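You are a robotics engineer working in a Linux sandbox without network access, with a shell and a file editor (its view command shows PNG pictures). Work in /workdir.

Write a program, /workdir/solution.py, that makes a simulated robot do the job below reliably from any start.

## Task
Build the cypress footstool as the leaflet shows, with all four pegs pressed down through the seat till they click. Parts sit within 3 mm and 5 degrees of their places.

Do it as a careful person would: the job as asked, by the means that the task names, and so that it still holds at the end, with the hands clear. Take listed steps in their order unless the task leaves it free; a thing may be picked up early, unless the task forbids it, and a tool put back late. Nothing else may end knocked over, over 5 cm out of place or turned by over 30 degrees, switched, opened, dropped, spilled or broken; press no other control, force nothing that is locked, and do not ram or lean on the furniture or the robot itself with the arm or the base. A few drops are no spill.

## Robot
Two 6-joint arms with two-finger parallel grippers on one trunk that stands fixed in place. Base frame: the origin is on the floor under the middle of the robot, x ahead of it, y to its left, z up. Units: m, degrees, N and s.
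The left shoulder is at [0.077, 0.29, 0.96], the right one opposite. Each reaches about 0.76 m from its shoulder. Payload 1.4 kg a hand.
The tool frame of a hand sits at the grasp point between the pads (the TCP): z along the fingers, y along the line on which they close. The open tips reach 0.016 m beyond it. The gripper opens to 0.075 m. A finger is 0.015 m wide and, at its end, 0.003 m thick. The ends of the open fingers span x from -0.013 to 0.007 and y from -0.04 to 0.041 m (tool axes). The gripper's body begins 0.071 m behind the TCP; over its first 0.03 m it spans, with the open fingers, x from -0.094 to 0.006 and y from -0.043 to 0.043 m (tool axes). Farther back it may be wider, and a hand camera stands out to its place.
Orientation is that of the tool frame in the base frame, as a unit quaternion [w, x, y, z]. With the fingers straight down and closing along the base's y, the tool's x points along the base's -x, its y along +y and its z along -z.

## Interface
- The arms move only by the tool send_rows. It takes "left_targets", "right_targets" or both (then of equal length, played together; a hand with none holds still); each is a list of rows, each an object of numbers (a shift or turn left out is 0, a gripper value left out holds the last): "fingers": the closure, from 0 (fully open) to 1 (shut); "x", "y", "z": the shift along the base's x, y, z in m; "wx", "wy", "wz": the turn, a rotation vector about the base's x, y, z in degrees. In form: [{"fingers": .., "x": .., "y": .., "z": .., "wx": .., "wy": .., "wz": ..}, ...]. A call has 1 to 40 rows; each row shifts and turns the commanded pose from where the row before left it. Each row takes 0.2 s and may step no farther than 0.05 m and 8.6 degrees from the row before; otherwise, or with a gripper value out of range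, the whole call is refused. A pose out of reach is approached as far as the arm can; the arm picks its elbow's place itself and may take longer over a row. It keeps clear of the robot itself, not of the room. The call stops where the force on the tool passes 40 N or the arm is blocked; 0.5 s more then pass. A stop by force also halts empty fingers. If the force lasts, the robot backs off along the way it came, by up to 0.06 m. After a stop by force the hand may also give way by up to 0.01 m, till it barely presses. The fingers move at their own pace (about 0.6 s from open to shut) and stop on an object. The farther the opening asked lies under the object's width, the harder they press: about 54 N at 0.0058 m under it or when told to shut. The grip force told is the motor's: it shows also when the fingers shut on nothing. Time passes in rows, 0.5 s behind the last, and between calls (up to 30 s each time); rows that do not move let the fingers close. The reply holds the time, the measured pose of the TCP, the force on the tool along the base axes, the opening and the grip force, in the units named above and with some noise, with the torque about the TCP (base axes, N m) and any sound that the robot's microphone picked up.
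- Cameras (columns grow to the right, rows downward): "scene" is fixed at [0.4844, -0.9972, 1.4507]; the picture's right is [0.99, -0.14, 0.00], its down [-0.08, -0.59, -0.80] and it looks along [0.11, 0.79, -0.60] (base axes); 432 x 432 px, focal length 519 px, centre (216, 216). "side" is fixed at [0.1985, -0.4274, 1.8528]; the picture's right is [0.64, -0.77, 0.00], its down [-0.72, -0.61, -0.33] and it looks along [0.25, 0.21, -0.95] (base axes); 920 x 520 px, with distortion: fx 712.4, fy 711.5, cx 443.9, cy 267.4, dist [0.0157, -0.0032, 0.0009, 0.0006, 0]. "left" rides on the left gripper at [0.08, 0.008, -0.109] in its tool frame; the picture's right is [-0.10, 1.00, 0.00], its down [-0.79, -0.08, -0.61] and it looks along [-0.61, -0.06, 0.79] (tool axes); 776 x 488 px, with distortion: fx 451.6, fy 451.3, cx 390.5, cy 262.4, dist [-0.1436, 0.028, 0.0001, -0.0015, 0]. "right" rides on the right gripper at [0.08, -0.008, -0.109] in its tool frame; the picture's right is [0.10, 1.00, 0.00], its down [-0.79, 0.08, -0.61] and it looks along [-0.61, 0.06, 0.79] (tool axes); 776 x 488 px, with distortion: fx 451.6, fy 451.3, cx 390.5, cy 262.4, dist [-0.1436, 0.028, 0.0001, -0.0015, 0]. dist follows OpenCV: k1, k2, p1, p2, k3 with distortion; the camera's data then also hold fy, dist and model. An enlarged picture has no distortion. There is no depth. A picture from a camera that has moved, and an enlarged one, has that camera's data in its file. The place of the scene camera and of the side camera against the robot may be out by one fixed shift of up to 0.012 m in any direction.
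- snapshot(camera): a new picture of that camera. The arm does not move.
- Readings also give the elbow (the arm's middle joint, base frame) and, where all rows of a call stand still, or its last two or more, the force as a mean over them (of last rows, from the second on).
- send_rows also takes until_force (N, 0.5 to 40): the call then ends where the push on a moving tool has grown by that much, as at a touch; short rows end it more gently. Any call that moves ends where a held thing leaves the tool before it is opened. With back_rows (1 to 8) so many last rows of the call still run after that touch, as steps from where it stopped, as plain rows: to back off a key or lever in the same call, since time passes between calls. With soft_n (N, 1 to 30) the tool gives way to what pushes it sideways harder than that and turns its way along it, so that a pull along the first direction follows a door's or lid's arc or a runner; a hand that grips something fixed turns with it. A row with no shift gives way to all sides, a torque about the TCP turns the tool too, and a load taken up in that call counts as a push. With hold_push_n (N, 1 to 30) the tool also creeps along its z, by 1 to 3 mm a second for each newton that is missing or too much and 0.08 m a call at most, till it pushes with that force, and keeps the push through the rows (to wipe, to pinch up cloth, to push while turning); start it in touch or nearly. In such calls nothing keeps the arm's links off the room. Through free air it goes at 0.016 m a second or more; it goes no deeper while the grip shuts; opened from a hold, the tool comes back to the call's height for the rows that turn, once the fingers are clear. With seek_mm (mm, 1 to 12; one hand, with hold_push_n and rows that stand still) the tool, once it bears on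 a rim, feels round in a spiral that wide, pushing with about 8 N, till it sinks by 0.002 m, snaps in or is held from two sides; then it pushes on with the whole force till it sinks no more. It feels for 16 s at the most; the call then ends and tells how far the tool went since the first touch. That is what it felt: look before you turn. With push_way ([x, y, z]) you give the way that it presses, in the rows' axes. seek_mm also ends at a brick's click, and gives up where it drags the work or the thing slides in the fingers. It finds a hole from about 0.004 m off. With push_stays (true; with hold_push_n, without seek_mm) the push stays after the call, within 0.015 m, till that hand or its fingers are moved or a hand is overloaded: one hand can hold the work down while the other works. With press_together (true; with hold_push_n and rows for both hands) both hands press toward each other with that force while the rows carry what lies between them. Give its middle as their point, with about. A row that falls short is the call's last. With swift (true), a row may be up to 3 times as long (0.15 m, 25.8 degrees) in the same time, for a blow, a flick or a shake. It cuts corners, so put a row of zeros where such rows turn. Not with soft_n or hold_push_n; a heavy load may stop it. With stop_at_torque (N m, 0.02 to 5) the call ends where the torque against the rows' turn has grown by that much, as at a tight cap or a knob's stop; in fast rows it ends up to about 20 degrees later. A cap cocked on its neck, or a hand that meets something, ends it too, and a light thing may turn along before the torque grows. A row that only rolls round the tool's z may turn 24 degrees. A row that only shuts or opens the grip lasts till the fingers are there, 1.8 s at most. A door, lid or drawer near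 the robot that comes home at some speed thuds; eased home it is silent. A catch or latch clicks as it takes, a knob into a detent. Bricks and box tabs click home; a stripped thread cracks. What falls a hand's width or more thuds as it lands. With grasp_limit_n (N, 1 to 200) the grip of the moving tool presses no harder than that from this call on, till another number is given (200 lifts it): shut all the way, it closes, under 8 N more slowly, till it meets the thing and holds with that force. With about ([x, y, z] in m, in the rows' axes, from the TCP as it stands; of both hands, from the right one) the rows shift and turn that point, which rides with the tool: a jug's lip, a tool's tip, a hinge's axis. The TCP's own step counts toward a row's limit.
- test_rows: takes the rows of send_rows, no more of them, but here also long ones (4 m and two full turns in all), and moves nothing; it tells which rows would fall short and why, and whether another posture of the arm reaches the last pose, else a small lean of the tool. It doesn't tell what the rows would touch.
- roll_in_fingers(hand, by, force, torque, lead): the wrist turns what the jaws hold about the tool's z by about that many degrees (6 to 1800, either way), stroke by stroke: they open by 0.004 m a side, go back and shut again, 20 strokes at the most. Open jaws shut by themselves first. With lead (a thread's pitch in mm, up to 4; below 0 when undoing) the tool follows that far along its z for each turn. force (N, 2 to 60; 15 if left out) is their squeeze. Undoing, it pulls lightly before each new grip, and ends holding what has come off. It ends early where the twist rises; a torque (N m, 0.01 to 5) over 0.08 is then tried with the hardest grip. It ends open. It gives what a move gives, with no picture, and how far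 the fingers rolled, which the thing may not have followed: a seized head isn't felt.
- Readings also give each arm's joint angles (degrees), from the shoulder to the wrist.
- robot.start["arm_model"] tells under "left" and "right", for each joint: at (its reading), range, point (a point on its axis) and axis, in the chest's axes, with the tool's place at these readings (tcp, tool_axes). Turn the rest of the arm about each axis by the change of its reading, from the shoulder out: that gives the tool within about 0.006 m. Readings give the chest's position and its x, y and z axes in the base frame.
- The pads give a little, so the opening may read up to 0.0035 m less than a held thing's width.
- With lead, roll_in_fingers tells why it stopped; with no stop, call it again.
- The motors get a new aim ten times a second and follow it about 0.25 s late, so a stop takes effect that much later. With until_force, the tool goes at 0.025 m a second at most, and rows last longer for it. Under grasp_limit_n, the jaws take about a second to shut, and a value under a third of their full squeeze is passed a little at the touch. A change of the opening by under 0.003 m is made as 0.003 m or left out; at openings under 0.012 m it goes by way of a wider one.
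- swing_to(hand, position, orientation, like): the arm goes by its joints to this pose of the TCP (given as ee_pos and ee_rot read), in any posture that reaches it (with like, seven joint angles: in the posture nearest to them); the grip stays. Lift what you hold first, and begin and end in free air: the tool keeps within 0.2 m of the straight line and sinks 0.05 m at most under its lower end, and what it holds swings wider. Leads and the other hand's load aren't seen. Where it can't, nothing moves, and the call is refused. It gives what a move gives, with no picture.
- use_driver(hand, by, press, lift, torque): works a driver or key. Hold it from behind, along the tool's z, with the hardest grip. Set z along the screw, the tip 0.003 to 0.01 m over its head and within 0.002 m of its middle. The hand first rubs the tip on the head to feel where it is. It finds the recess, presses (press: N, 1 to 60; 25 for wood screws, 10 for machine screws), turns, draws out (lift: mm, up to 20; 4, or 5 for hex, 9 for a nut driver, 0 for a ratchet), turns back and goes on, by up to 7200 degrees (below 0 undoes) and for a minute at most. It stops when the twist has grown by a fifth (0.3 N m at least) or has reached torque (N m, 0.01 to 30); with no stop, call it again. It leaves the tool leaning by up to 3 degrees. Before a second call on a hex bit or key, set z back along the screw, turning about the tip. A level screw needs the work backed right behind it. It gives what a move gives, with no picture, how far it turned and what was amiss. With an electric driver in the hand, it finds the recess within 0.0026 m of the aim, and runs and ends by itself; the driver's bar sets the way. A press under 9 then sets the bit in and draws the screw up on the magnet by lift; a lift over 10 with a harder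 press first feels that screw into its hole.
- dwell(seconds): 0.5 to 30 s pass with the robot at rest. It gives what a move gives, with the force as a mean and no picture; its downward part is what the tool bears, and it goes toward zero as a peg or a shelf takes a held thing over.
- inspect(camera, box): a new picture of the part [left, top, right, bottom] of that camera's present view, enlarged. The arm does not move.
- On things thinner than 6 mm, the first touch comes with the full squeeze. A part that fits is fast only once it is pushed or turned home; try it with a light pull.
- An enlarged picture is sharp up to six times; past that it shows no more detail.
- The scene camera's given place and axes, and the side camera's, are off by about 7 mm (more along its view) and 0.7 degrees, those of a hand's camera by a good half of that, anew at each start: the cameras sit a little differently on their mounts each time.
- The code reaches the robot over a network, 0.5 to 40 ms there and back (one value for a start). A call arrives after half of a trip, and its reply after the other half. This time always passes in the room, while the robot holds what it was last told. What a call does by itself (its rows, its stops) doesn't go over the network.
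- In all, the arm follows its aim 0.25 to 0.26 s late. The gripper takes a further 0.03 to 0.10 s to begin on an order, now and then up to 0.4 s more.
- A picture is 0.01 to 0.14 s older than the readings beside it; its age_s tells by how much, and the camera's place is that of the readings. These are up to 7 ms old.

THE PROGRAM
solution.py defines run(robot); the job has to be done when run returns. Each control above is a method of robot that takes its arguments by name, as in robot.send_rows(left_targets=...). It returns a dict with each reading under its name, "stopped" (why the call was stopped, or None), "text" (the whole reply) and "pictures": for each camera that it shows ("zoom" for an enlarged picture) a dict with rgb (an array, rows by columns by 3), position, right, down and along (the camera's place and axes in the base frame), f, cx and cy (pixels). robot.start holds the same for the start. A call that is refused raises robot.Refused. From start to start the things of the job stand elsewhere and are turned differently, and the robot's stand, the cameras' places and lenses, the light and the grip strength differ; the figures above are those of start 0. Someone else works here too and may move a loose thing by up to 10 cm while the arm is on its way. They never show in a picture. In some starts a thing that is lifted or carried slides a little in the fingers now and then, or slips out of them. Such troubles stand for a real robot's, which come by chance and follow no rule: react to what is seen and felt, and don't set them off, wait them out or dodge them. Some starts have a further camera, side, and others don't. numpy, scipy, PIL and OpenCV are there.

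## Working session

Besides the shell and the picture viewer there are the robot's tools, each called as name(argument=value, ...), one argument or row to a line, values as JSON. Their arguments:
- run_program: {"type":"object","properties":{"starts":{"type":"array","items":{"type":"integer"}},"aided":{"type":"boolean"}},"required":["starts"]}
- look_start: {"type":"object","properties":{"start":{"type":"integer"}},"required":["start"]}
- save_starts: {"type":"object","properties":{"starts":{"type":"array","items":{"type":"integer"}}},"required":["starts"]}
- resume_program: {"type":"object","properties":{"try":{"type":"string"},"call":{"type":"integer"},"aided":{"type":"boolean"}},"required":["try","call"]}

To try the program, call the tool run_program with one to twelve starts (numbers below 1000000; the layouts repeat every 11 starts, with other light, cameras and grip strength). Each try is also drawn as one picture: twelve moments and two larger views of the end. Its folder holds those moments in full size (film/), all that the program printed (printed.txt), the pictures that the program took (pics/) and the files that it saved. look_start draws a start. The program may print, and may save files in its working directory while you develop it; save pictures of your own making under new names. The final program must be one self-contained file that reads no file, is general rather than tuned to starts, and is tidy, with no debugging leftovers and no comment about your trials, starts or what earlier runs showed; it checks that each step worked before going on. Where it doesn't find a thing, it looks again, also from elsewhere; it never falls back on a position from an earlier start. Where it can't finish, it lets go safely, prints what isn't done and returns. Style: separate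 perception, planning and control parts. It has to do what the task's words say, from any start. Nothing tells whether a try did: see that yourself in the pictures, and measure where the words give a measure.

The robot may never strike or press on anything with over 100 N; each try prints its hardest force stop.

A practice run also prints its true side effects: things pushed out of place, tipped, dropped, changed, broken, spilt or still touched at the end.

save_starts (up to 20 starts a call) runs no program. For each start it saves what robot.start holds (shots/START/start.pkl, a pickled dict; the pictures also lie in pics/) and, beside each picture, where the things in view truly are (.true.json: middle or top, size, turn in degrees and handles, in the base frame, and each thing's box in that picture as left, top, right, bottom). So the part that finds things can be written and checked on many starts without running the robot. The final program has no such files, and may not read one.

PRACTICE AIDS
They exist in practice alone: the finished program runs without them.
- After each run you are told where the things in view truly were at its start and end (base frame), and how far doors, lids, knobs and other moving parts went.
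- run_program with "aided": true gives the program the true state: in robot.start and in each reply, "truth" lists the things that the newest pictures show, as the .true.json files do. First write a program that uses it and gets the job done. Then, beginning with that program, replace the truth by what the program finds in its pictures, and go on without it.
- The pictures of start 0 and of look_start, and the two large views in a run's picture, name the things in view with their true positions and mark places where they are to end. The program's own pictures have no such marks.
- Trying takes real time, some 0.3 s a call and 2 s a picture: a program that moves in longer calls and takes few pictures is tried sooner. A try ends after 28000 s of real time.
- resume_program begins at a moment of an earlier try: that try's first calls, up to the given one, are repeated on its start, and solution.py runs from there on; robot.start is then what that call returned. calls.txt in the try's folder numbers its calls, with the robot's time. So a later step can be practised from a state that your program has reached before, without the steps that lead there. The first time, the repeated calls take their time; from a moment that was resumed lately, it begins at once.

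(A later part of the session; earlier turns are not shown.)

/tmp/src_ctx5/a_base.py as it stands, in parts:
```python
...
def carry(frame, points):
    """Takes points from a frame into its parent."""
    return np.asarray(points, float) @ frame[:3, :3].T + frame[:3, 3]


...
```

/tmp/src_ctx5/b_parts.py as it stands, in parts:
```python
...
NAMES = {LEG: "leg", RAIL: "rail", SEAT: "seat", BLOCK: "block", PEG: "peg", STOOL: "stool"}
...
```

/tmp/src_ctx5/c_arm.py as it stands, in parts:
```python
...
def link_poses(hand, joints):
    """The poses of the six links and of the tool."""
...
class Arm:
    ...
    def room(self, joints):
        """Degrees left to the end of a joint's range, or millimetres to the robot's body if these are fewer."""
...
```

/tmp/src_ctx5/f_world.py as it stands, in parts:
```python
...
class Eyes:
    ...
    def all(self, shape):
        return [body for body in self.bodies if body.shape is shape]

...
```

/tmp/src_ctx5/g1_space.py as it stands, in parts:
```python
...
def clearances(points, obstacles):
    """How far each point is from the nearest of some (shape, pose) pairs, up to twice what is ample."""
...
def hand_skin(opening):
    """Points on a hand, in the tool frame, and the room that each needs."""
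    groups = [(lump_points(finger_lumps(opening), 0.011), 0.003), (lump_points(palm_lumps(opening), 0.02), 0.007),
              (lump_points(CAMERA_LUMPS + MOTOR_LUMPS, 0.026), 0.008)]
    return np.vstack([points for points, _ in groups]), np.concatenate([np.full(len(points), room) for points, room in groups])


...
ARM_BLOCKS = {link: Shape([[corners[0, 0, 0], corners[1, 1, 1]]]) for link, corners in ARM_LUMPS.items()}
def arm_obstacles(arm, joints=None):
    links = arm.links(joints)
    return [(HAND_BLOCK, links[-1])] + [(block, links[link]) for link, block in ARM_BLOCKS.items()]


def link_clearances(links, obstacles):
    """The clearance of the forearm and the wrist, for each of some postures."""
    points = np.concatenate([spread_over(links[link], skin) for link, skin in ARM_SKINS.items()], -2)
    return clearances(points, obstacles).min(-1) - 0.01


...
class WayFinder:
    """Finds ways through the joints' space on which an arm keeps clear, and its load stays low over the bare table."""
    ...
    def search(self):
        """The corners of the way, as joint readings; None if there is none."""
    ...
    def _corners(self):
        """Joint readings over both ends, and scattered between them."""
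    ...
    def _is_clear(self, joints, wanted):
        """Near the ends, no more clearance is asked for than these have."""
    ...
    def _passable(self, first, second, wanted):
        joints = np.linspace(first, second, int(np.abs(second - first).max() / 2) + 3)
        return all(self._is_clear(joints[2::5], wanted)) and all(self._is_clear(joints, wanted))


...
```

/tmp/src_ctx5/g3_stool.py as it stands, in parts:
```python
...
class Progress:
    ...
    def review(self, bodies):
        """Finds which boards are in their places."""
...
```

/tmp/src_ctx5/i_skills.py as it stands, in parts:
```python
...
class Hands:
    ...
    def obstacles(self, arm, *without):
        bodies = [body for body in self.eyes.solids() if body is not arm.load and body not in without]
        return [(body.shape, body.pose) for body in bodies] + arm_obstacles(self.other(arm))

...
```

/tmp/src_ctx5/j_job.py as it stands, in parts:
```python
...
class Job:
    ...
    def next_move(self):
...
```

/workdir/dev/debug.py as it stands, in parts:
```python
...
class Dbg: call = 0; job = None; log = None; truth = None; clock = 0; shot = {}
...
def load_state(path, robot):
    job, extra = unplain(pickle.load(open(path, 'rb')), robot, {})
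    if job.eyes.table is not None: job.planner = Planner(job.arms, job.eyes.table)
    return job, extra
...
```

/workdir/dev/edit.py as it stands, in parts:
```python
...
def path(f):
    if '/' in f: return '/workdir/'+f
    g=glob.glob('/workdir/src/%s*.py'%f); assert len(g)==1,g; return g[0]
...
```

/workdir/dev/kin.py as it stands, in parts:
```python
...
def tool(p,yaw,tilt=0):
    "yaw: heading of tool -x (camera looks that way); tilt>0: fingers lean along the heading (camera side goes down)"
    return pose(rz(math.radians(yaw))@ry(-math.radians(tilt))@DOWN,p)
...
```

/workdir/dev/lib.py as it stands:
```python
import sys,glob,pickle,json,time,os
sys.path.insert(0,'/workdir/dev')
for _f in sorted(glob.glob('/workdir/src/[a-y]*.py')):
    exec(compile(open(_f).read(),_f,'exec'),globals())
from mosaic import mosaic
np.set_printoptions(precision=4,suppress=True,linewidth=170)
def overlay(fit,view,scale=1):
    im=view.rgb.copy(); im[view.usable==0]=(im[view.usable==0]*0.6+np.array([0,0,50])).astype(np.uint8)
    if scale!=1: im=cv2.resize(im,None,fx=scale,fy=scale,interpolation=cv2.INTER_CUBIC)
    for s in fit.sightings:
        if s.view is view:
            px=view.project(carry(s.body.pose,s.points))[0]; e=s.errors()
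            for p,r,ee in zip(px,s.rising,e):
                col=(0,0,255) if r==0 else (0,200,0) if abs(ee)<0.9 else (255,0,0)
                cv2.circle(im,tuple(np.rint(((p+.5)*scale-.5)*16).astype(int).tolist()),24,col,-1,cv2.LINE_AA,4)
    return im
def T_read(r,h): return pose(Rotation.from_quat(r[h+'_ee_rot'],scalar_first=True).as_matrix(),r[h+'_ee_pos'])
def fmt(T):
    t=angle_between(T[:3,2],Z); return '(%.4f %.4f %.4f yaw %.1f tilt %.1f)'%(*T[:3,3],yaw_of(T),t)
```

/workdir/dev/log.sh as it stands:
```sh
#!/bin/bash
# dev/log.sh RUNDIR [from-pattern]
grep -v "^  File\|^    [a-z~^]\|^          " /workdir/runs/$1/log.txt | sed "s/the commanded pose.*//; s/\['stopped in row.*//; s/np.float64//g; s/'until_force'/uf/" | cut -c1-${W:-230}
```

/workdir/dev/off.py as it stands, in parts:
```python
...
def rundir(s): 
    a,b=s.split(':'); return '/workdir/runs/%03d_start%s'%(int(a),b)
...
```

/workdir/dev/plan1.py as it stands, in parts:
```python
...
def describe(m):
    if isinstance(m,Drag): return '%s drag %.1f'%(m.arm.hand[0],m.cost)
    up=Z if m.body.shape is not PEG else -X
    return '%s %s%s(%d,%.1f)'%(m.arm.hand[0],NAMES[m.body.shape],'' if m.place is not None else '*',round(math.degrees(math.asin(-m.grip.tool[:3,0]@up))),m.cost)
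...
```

```bash
cd /workdir && W=170 dev/log.sh 014_start4 | grep -v "^   [0-9]\|^withdraw\|^park\|^survey\|^== " | head -90
```

```text
 look 6 iclr 2.0s S 0.93/346 L 0.90/216 L 0.92/367 B 0.94/289 R 0.93/238 tool l[-2.2 10.6 0.8] 3.0 s[16 13 14] r[-1.0 8.9 1.5] 2.1 s[16 13 14]
 look 6 iclr 1.6s S 0.93/346 L 0.90/216 L 0.92/367 B 0.94/289 R 0.93/238 P 0.99/59 P 1.00/43 P 1.00/38 P 1.00/40 tool
 look 6 iclr 1.2s  tool
= site [440.0 -100.0 740.0] y90.0 t0.0 built 0   
take right rail [487.7 -135.7 740.0] y19.5 t0.0  
 look 9 r 0.4s b 0.70/19 R 0.94/73 tool r[2.7 -5.7 2.0] 0.7 s[7 8 8]
 look 12 r 0.3s R 0.83/83 d[1.1 0.1 -0.0] 0.0 tool r[-1.0 0.2 0.6] 0.2 s[3 3 3]
put_down right  
 look 18 rl 0.7s R* 0.82/235 d[-0.6 1.9 0.6] 0.5 tool l[1.3 -0.2 -4.8] 0.8 s[4 4 3] r[0.4 1.9 -1.5] 0.3 s[4 4 4]
let_go right 
 look 24 r 0.3s R 1.00/84 d[-0.7 0.2 -0.1] 0.8 tool r[-0.4 0.5 0.2] 0.1 s[3 3 3]
= site [440.0 -100.0 740.0] y90.0 t0.0 built 0   
 look 27 ir 0.7s S 0.88/230 L 0.99/97 L 0.97/52 B 0.92/123 R 0.97/92 P 0.92/27 P 0.98/39 P 0.95/33 P 1.00/29 tool r[-0.7 -1.3 0.3] 0.4 s[3 3 3]
take left peg [478.7 -39.5 746.0] y-165.6 t90.0  
 look 29 l 0.4s p 0.56/26 P 0.83/39 d[0.3 0.3 -0.0] 1.2 tool l[-4.5 -5.0 9.0] 0.6 s[6 7 9]
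 look 31 l 0.5s P 0.51/39 d[-0.3 -0.2 0.0] 0.2 p 0.62/39 tool l[-0.0 0.9 -0.6] 0.2 s[4 5 5]
 look 31 l 0.2s P 0.45/39 p 0.62/39 tool
!! TROUBLE at 31 the peg is not where it was expected < take look
 look 38 iclr 1.9s S 0.95/348 L 0.89/265 L 0.91/415 B 0.93/208 R 0.94/245 P 0.99/44 P 1.00/37 P 0.99/41 P 0.99/51 tool l[-0.4 1.0 1.0] 0.4 s[3 2 3] r[1.2 -1.9 -0.9] 0.7 s
= site [440.0 -150.0 740.0] y90.0 t0.0 built 0   
take left peg [478.7 -39.5 746.0] y-162.4 t90.0  
 look 41 l 0.3s p 0.47/26 P 0.77/39 tool l[-1.8 -1.9 0.7] 0.2 s[5 5 6]
 look 43 l 0.3s P 0.73/38 d[0.4 -0.5 0.0] 0.6 p 0.65/39 tool l[-0.3 0.5 -1.3] 0.1 s[4 4 5]
 look 46 l 0.3s P 0.70/39 tool l[-1.4 -1.6 1.0] 0.2 s[3 3 3]
put_down left  
 look 53 lr 1.3s P* 1.00/14 d[-2.0 0.4 -1.2] 0.6 tool l[-1.5 0.2 0.0] 0.6 s[5 5 5] r[-0.1 -0.8 -0.3] 0.2 s[3 2 3]
let_go left 
 look 58 l 1.1s r 0.69/113 P 0.67/37 d[0.8 1.6 0.2] 0.9 tool l[-0.7 -0.3 0.2] 0.2 s[3 3 4]
= site [440.0 -150.0 740.0] y90.0 t0.0 built 0   
 look 61 il 1.0s S 0.95/368 L 0.90/141 L 0.83/76 B 0.96/182 R 0.81/105 P 1.00/45 P 0.80/21 P 0.92/32 P 1.00/34 tool l[0.3 0.9 -0.4] 0.2 s[3 2 3]
take right peg [657.9 -184.7 746.0] y-131.7 t90.0  
 look 63 r 0.2s P 0.77/37 d[-1.0 0.7 -0.0] 1.9 tool r[-0.4 2.8 0.3] 0.4 s[4 6 6]
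 look 65 r 0.6s P 0.52/32 d[0.7 -0.8 0.0] 2.5 tool r[-0.7 0.3 -1.7] 0.3 s[3 5 5]
 look 65 r 0.2s P 0.51/32 d[0.4 -0.2 -0.0] 0.1 tool
!! TROUBLE at 65 the peg is not where it was expected < take look
 look 72 iclr 1.1s S 0.93/308 L 0.90/242 L 0.94/224 B 0.94/291 R 0.92/154 P 0.99/58 P 0.96/45 P 0.94/39 P 0.99/38 tool l[1.0 -0.8 1.0] 0.3 s[2 2 3] r[0.8 0.6 0.1] 0.4 s[3
= site [440.0 -150.0 740.0] y90.0 t0.0 built 0   
take right leg [611.7 -21.9 740.0] y118.6 t0.0  
 look 75 r 0.3s L 0.89/118 d[0.4 -0.3 -0.0] 0.1 tool r[0.3 -1.7 -0.8] 0.5 s[4 5 6]
 look 78 r 0.7s L 0.66/85 d[-0.3 0.7 0.0] 0.0 tool r[0.7 -1.1 -1.1] 0.4 s[3 4 5]
put_down right  
 look 88 rc 0.7s L* 0.94/206 d[-2.8 1.9 -0.8] 0.3 p 0.66/14 tool r[-2.8 1.9 -0.2] 0.2 s[4 4 5]
let_go right 
 look 93 r 0.3s L 0.74/111 d[-1.9 -0.3 1.7] 1.0 tool r[-0.3 -0.7 -0.2] 0.4 s[3 3 4]
= site [443.7 -150.8 740.0] y89.6 t0.0 built 1 leg[0.0 -0.0 -0.0] y0.0 t0.0   
 look 96 il 1.0s S 0.95/357 L 0.88/128 L 0.90/85 B 0.97/187 R 0.83/50 P 0.96/46 P 0.81/27 P 0.81/32 P 1.00/35 tool l[0.1 0.6 -0.7] 0.1 s[2 2 3]
take right leg [463.8 -390.8 740.0] y86.9 t0.0  
 look 98 r 0.3s L 0.89/128 tool r[1.2 1.3 0.6] 0.4 s[3 4 4]
 look 101 r 0.3s L 0.92/133 d[0.3 -0.1 -0.0] 0.0 tool
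fit_in right   
!! TROUBLE at 104 the right arm finds no free way < fit_in bring approach travel
 look 110 iclr 2.3s S 0.93/318 L 0.90/244 B 0.95/196 R 0.93/190 P 0.99/42 P 0.91/65 P 0.83/39 P 0.99/38 tool l[0.3 0.0 0.8] 0.5 s[3 2 3] r[1.6 1.1 0.1] 0.1 s[3 4 4]
put_down right  
 look 113 rc 0.6s L* 0.92/164 d[-0.7 2.0 0.1] 0.1 tool r[-0.3 2.0 0.0] 0.0 s[3 3 3]
let_go right 
 look 118 r 0.3s L 0.88/136 d[-0.8 0.6 -0.0] 0.4 tool r[0.5 0.6 -0.4] 0.2 s[3 3 3]
= site [443.5 -150.5 740.0] y89.5 t0.0 built 1 leg[0.0 -0.0 0.0] y0.0 t0.0   
take right leg [464.4 -391.0 740.0] y87.0 t0.0  
 look 121 r 0.4s L 0.95/130 d[-0.2 -0.3 -0.0] 0.0 tool r[-1.0 0.6 -0.2] 0.2 s[3 3 3]
 look 124 r 0.3s L 0.89/127 d[0.5 0.1 0.0] 0.0 tool r[-0.4 -0.8 0.2] 0.2 s[3 3 3]
fit_in right   
!! TROUBLE at 128 the right arm finds no free way < fit_in bring approach travel
 look 134 iclr 2.4s S 0.93/314 L 0.86/224 B 0.96/196 R 0.94/166 P 1.00/42 P 0.90/66 P 0.89/39 P 0.98/39 tool l[0.3 -0.4 -0.2] 0.4 s[3 2 3] r[0.5 0.5 -0.0] 0.1 s[3 3 4]
put_down right  
 look 137 rc 0.7s L* 0.90/201 d[-0.7 2.0 0.1] 0.2 tool r[-0.1 2.0 0.1] 0.2 s[3 3 4]
let_go right 
 look 142 r 0.4s L 0.92/133 d[-0.7 0.5 -0.4] 0.1 tool r[-0.0 0.3 -0.5] 0.1 s[3 3 3]
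= site [443.7 -150.6 740.0] y89.6 t0.0 built 1 leg[0.0 -0.0 0.0] y0.0 t0.0   
take right leg [464.4 -392.1 740.0] y86.7 t0.0  
 look 145 r 0.3s L 0.86/125 tool r[-0.9 0.7 -0.6] 0.1 s[3 3 3]
 look 148 r 0.3s L 0.79/117 d[0.2 -0.2 0.1] 0.0 tool r[-0.6 -0.7 0.0] 0.2 s[3 3 3]
fit_in right   
!! TROUBLE at 151 the right arm finds no free way < fit_in bring approach travel
 look 157 iclr 2.4s S 0.94/298 L 0.89/208 B 0.96/196 R 0.93/146 P 0.98/42 P 0.90/68 P 0.94/39 P 0.99/39 tool l[0.3 -0.7 0.4] 0.3 s[3 2 3] r[-0.1 0.5 -0.6] 0.2 s[3 3 4]
put_down right  
 look 160 rc 0.6s L* 0.90/219 d[-0.9 1.8 -0.1] 0.4 tool r[-0.4 1.5 -0.3] 0.2 s[3 3 4]
let_go right 
 look 165 r 0.3s L 0.86/124 d[-1.0 0.2 0.1] 0.3 tool r[-0.4 0.6 -0.4] 0.2 s[3 3 4]
= site [443.6 -150.7 740.0] y89.7 t0.0 built 1 leg[0.0 -0.0 0.0] y0.0 t0.0   
take right leg [465.5 -393.0 740.0] y86.9 t0.0  
 look 168 r 0.4s L 0.94/164 tool r[0.6 -0.3 0.4] 0.3 s[3 3 3]
 look 171 r 0.3s L 0.91/159 tool r[0.2 0.5 0.3] 0.1 s[3 2 3]
fit_in right   
!! TROUBLE at 174 the right arm finds no free way < fit_in bring approach travel
 look 180 iclr 2.6s S 0.92/348 L 0.92/287 B 0.96/196 R 0.95/204 P 0.99/42 P 0.89/62 P 0.94/39 P 0.99/39 tool l[0.3 -0.6 0.2] 0.2 s[3 2 3] r[0.8 -0.3 0.1] 0.3 s[3 3 3]
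put_down right  
 look 183 rc 0.5s L* 0.89/250 d[-0.0 1.8 -0.2] 0.1 tool r[0.3 1.6 -0.6] 0.1 s[3 3 3]
let_go right 
 look 188 r 0.4s L 0.94/167 d[-0.2 0.7 0.3] 0.2 tool r[0.5 0.6 -0.1] 0.2 s[3 3 3]
= site [440.0 -100.0 740.0] y90.0 t0.0 built 0   
```

```bash
cd /workdir && grep "out of reach" runs/014_start10/log.txt | cut -c100-420; W=170 dev/log.sh 014_start10 | sed -n '/== step at call 2[0-3]/,/look 243/p' | tail -22; W=640 C=2 python dev/off.py 14:4 29 31 63 65
```

```text
reach, approached as far as the arm can: row 3 (row 3: the arm would meet the other arm; short by 0.012 m and 0.0 degrees) ['left hand out of reach, approached as far as the arm can']
= site [381.3 -149.5 740.0] y-0.2 t0.0 built 4  {3} 
park right    
   222 293s r n11 cmd[-217.2 -290.4 63.3] 27.5d got[-217.6 -290.2 63.0] F[2 -1 1] w74.9 g0    
 look 224 ir 0.6s B 0.99/42 P 1.00/15 P 1.00/15 P 1.00/15 S 0.89/534 tool r[0.0 0.2 -0.8] 0.4 s[3 3 3]
take left peg [408.1 282.8 746.0] y68.0 t90.0  
   225 296s l n9 cmd[159.8 0.0 -217.7] 30.3d got[159.2 0.8 -215.3] F[-2 -0 0] w32.2 g0    
 look 226 l 0.3s P 0.85/38 tool l[0.6 -0.8 2.5] 0.3 s[4 3 4]
   227 298s l n6 cmd[-18.9 22.0 -56.2] 30.0d got[-18.4 20.9 -58.4] F[1 0 0] w32.2 g0    
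 look 228 l 0.3s  tool l[-0.2 -2.2 1.3] 0.3 s[4 3 3]
   229 299s l n1 cmd[0.7 3.2 1.7] 0.1d got[0.5 3.1 0.5] F[-1 -0 1] w32.2 g0    
   230 300s l n3 cmd[21.8 -26.1 -27.4] 0.3d got[20.8 -27.1 -25.8] F[-1 1 0] w32.2 g0    
 look 231 l 0.3s  tool l[-0.3 0.6 1.3] 0.1 s[4 3 3]
   232 302s l n1 cmd[1.4 -0.3 -5.3] 0.6d got[1.7 -0.4 -5.0] F[-0 -0 1] w32.2 g0    
   233 303s l n8 cmd[-0.0 -0.0 -7.9] 0.0d got[-0.1 0.0 -1.6] F[-1 1 2] w32.2 g0 {uf: 8} STOP in row 4 (left hand): touch  
   234 304s l n1 cmd[0.0 0.0 0.0] 0.0d got[1.7 0.1 0.2] F[-0 0 1] w10.1 g58    
   235 305s l n2 cmd[0.1 0.0 24.8] 0.0d got[0.2 0.4 24.4] F[-0 -0 -1] w10.1 g58    
fit_in left   
   236 314s l n40 cmd[-79.5 -466.8 179.0] 138.5d got[-81.0 -466.3 180.6] F[0 -2 0] w10.1 g58    
   237 315s l n3 cmd[-33.0 -24.7 -9.8] 8.1d got[-31.5 -24.0 -11.1] F[0 2 0] w10.1 g58    
 look 239 lr 0.9s P* 0.77/22 d[-1.0 -0.3 -4.3] 0.5 S 0.88/581 d[0.5 0.0 -0.0] 0.2 tool l[-1.2 -0.4 -3.0] 0.2 s[5 3 5] r[-0.0 -0.6 0.5] 0.1 s[1 1 0]
   240 317s l n1 cmd[0.8 -0.2 -12.9] 0.8d got[0.3 -0.4 -13.1] F[0 -3 1] w10.1 g58    
 look 243 lri 1.2s P* 0.75/38 d[1.0 0.6 -2.0] 0.3 S 0.85/638 tool l[0.8 0.4 -1.1] 0.3 s[2 1 2]
 look 29 l 0.6s p 0.56/26 P 0.83/39 d[0.3 0.3 -0.0] 1.2 tool l[-4.5 -5.0 9.0] 0.6 s[6 7 9]
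 look 31 l 0.9s P 0.45/39 p 0.62/39 tool
 look 63 r 0.3s P 0.77/37 d[-1.0 0.7 -0.0] 1.9 tool r[-0.4 2.8 0.3] 0.4 s[4 6 6]
 look 65 r 0.6s P 0.51/32 d[0.4 -0.2 -0.0] 0.1 tool
```

View /workdir/view/m1.png

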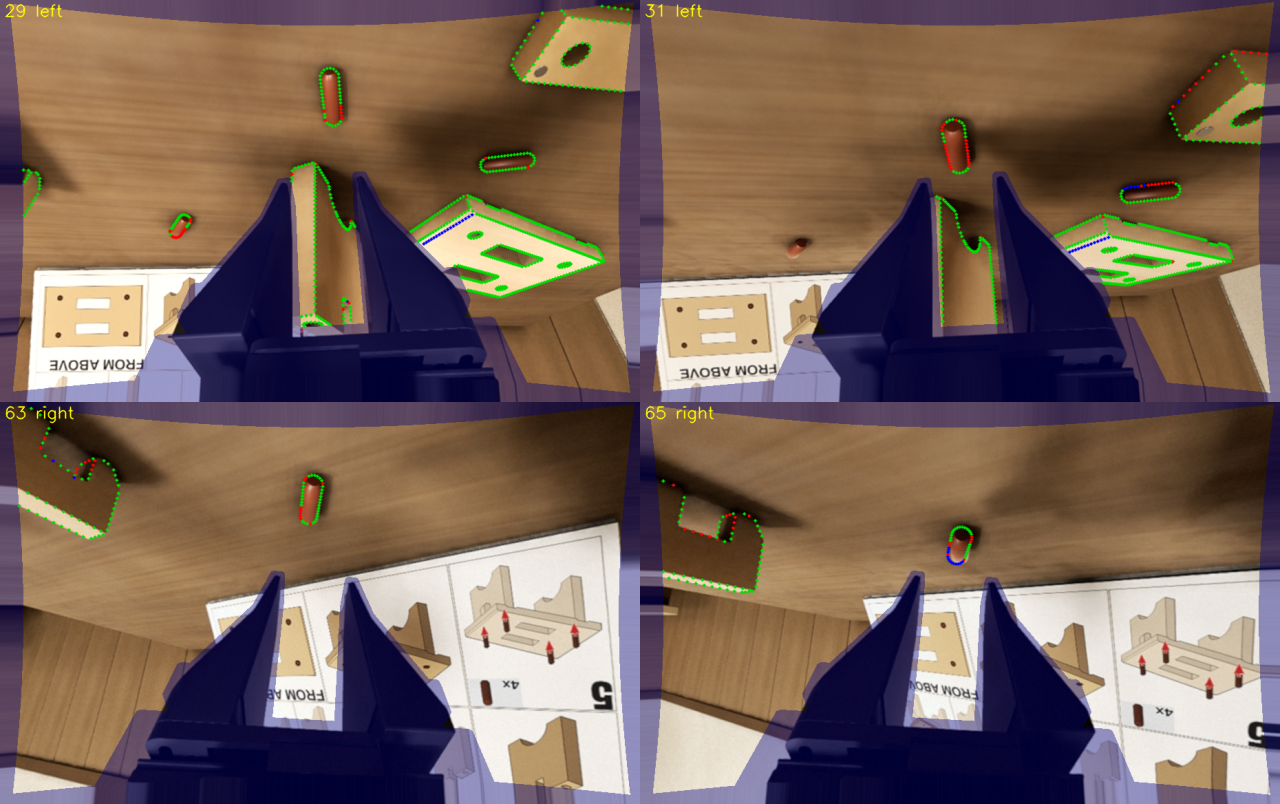

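```bash
cd /workdir && grep -n "TROUBLE" runs/014_start2/log.txt; ls runs/014_start2/ck | grep move | sort -V | tr '\n' ' '; cat > /tmp/w1.py <<'E'
import sys; sys.path.insert(0,'/workdir/dev')
from off import *
from plan1 import describe
def case(run,before,after):
    d=rundir(run)
    job,_=load_state(f'{d}/ck/move{before}.pkl',None); Dbg.job=job
    if job.progress is None:
        j2,_=load_state(f'{d}/ck/look10.pkl',None); job=j2; Dbg.job=job
    job.review(); m=job.next_move(); print(describe(m),fmt(m.goal))
    hand=m.arm.hand
    job,_=load_state(f'{d}/ck/move{after}.pkl',None); Dbg.job=job
    arm=next(a for a in job.arms if a.hand==hand); goal=arm.barred.pop()
    print('from',arm.joints.round(),'to',goal.round(),'room',arm.room(np.array([arm.joints,goal])))
    obs=job.hands.obstacles(arm)
    W=WayFinder(arm,goal,obs,job.eyes.table,arm.opening); print('gaps',W.end_gaps,[fmt(t) for t in W.end_tools])
    for j in W.ends:
        links=arm.links(j); pts=carry(links[-1],W.skin)
        print([( NAMES.get(o[0],'?'),round(float((clearances(pts,[o])-W.room).min()),3),round(float(link_clearances(links,[o])),3)) for o in obs if min((clearances(pts,[o])-W.room).min(),link_clearances(links,[o]))<0.03])
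    c=W._corners(); print('finite',np.isfinite(c).all(1).sum(),'room',(arm.room(c)>1).sum(),[W._is_clear(c,w).sum() for w in (0.025,0.014,0.006)], 'over',arm.room(c[:10]).round(),W._is_clear(c[:10],0.006))
    for w in (0.025,0.014,0.006):
        st=c[W._is_clear(c,w)][:90]
        print(w,[sum(W._passable(e,s,w) for s in st) for e in W.ends])
    t0=time.time(); print(W.search(),time.time()-t0)
    return job,arm,W
if __name__=='__main__': case(sys.argv[1],sys.argv[2],sys.argv[3])
E
python /tmp/w1.py 14:8 0 18; python /tmp/w1.py 14:4 93 104
```

```text
54:!! TROUBLE at 39 the right arm finds no free way < put_down bring approach travel
move0.pkl move24.pkl move39.pkl move76.pkl move95.pkl move118.pkl move147.pkl move177.pkl move205.pkl move234.pkl move265.pkl move278.pkl move309.pkl move323.pkl move355.pkl move370.pkl move390.pkl move422.pkl move437.pkl = site [460.0 0.0 740.0] y90.0 t0.0 built 0   
l peg*(0,1.2) (0.4800 0.3600 0.7460 yaw -160.0 tilt 90.0)
from [-38.  52. -15.  50.  -1.   5.] to [  9.  50. -11.  48.  -1. -14.] room [38.47   39.5536]
gaps [0.0223 0.0237] ['(0.4058 0.0492 0.7814 yaw 133.3 tilt 179.7)', '(0.4798 0.3599 0.7828 yaw -160.0 tilt 179.6)']
[]
[]
finite 245 room 215 [np.int64(158), np.int64(178), np.int64(186)] over [36. 37. 33. 34. 26. 27. 16. 17.  3.  5.] [ True  True  True  True  True  True  True  True  True  True]
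0.025 [20, 65]
0.014 [28, 66]
0.006 [31, 69]
None 3.7998571395874023
= site [443.7 -150.8 740.0] y89.6 t0.0 built 1 leg[0.0 -0.0 -0.0] y0.0 t0.0   
r leg(12,1.0) (0.4442 -0.0658 0.7400 yaw 89.6 tilt 0.0)
from [-13.  32.   0.  45.   0. -11.] to [ 31.  39. -13.  52.  -8.  30.] room [43.0757 35.6413]
gaps [0.0202 0.0238] ['(0.4601 -0.3908 0.8644 yaw 177.1 tilt 168.1)', '(0.4406 -0.0656 0.8677 yaw 179.5 tilt 168.2)']
[]
[]
finite 268 room 256 [np.int64(167), np.int64(206), np.int64(217)] over [ 40.  33.  36.  28.  28.  20.  17.   7.   2. -90.] [ True  True  True  True  True  True  True  True  True False]
0.025 [38, 49]
0.014 [34, 55]
0.006 [35, 55]
None 3.672973155975342
```

```bash
cd /workdir && cat > /tmp/w2.py <<'E'
import sys; sys.path.insert(0,'/workdir/dev')
from off import *
job,_=load_state(rundir('14:10')+'/ck/move248.pkl',None)
for a in job.arms:
    print(a.hand,a.joints.round(),fmt(a.reading))
    for l in link_poses(a.hand,a.joints): print('   ',l[:3,3].round(3))
l,r=job.arms
print([ (link, clearances(carry(l.tool.pose,hand_skin(0.032)[0]),[(ARM_BLOCKS[link],r.links()[link])]).min()) for link in ARM_BLOCKS])
print(link_clearances(l.links(),arm_obstacles(r)))
E
python /tmp/w2.py; grep -h "would meet\|out of reach" runs/*/log.txt | cut -c90-330 | head; grep -rn "other arm" runs/*/printed.txt | head -5 | cut -c1-300
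```

```text
left [-84.  53. -34.  63.  46.  98.] (0.2641 -0.1904 0.9396 yaw 3.3 tilt 133.8)
    [0.06 0.3  0.96]
    [0.062 0.28  0.96 ]
    [0.085 0.07  1.118]
    [ 0.113 -0.18   1.096]
    [ 0.114 -0.189  1.023]
    [ 0.114 -0.189  1.023]
    [ 0.264 -0.19   0.94 ]
right [-41. -15.  24.  84.  35. -94.] (0.2465 -0.3818 0.9999 yaw -127.3 tilt 145.0)
    [ 0.06 -0.3   0.96]
    [ 0.075 -0.313  0.96 ]
    [ 0.023 -0.268  1.215]
    [ 0.214 -0.432  1.235]
    [ 0.211 -0.43   1.161]
    [ 0.211 -0.43   1.161]
    [ 0.246 -0.382  1.   ]
[(1, np.float64(0.012304492654349717)), (2, np.float64(0.06)), (3, np.float64(0.06))]
-0.01
 g0   left hand out of reach, approached as far as the arm can: row 18 (row 18: the arm would meet the robot's body; short by 0.006 m and 2.0 degrees) ['left hand out of reach, approached as far as the arm can']
and out of reach, approached as far as the arm can: row 1 (row 1: the arm would meet the robot's body; short by 0.009 m and 2.0 degrees) ['left hand out of reach, approached as far as the arm can']
out of reach, approached as far as the arm can: row 1 (row 1: the arm would meet the robot's body; short by 0.01 m and 3.0 degrees) ['left hand out of reach, approached as far as the arm can']
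out of reach, approached as far as the arm can: row 1 (row 1: the arm would meet the robot's body; short by 0.009 m and 3.0 degrees) ['left hand out of reach, approached as far as the arm can']
out of reach, approached as far as the arm can: row 1 (row 1: the arm would meet the robot's body; short by 0.01 m and 3.0 degrees) ['left hand out of reach, approached as far as the arm can']
nd out of reach, approached as far as the arm can: row 3 (row 3: the arm would meet the other arm; short by 0.012 m and 0.0 degrees) ['left hand out of reach, approached as far as the arm can']
```

```bash
cd /workdir && W=200 dev/log.sh 014_start4 | tail -42 | grep -v "^withdraw\|^park"
```

```text
= site [439.9 -99.7 740.0] y90.2 t0.0 built 1 leg[-0.0 -0.0 0.0] y-0.0 t0.0   
   385 885s l n5 cmd[-19.3 -80.1 1.4] 22.1d got[-19.6 -79.0 1.8] F[0 0 2] w75.0 g0    
take right leg [469.8 -393.7 740.0] y87.0 t0.0  
   386 886s r n4 cmd[79.0 -3.2 2.8] 0.4d got[79.1 -2.5 4.1] F[-2 1 1] w54.7 g0    
 look 387 r 0.3s L 0.86/92 d[-0.4 -0.1 0.0] 0.1 tool r[-0.4 -1.8 -0.1] 0.4 s[3 3 4]
   388 888s r n1 cmd[-0.2 1.7 -4.6] 0.4d got[-0.7 1.9 -4.5] F[0 -1 1] w54.7 g0    
   389 889s r n4 cmd[22.9 -1.1 -51.1] 0.3d got[22.9 -0.9 -51.3] F[-2 0 -0] w54.7 g0    
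 look 390 r 0.3s L 0.85/101 tool r[-0.4 0.1 -0.5] 0.1 s[2 3 3]
   391 890s r n1 cmd[0.3 -0.6 -4.3] 0.3d got[0.5 -1.3 -4.4] F[-0 1 1] w54.7 g0    
   392 891s r n1 cmd[0.0 0.0 0.0] 0.0d got[0.4 -0.2 -0.2] F[1 -0 2] w21.9 g50    
   393 892s r n2 cmd[0.1 -0.0 25.0] 0.0d got[-1.0 0.6 22.2] F[-1 0 -2] w21.9 g50    
fit_in right   
!! TROUBLE at 393 the right arm finds no free way < fit_in bring approach travel
== step at call 393 892s 12:27:11
   394 896s r n8 cmd[0.6 -0.1 120.0] 0.0d got[2.0 -0.1 119.6] F[-2 1 -2] w0.0 g38  STOP in row 8 (right hand): the held thing left the tool; 
!! TROUBLE at 394 the leg slipped out of the fingers < recover withdraw slide send
== step at call 394 896s 12:27:18
survey 
   395 898s l n5 cmd[19.7 80.6 -1.2] 22.2d got[19.2 80.1 -0.2] F[0 1 0] w75.0 g0    
   396 900s r n9 cmd[-273.8 94.7 2.7] 26.4d got[-273.8 94.5 3.6] F[0 -0 0] w75.0 g0    
 look 400 iclr 1.0s S 0.93/320 L 0.90/292 B 0.96/290 R 0.93/155 P 0.99/58 P 0.84/54 P 1.00/40 P 1.00/38 tool l[-0.4 0.4 0.3] 0.4 s[3 2 3] r[0.3 -0.7 1.0] 0.4 s[3 2 3]
 look 400 iclr 0.9s S 0.93/320 L 0.90/292 B 0.96/290 R 0.93/154 P 0.98/58 P 0.83/54 P 1.00/40 P 1.00/38 L 0.96/139 tool
!! TROUBLE at 400 there is no place to build that the arms can serve < review review choose_site
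== step at call 400 900s 12:27:49
survey 
 look 404 iclr 1.2s S 0.93/321 L 0.95/291 B 0.95/289 R 0.94/152 P 0.99/58 P 0.85/54 P 1.00/40 P 0.99/38 L 0.96/140 tool
!! TROUBLE at 404 there is no place to build that the arms can serve < review review choose_site
```

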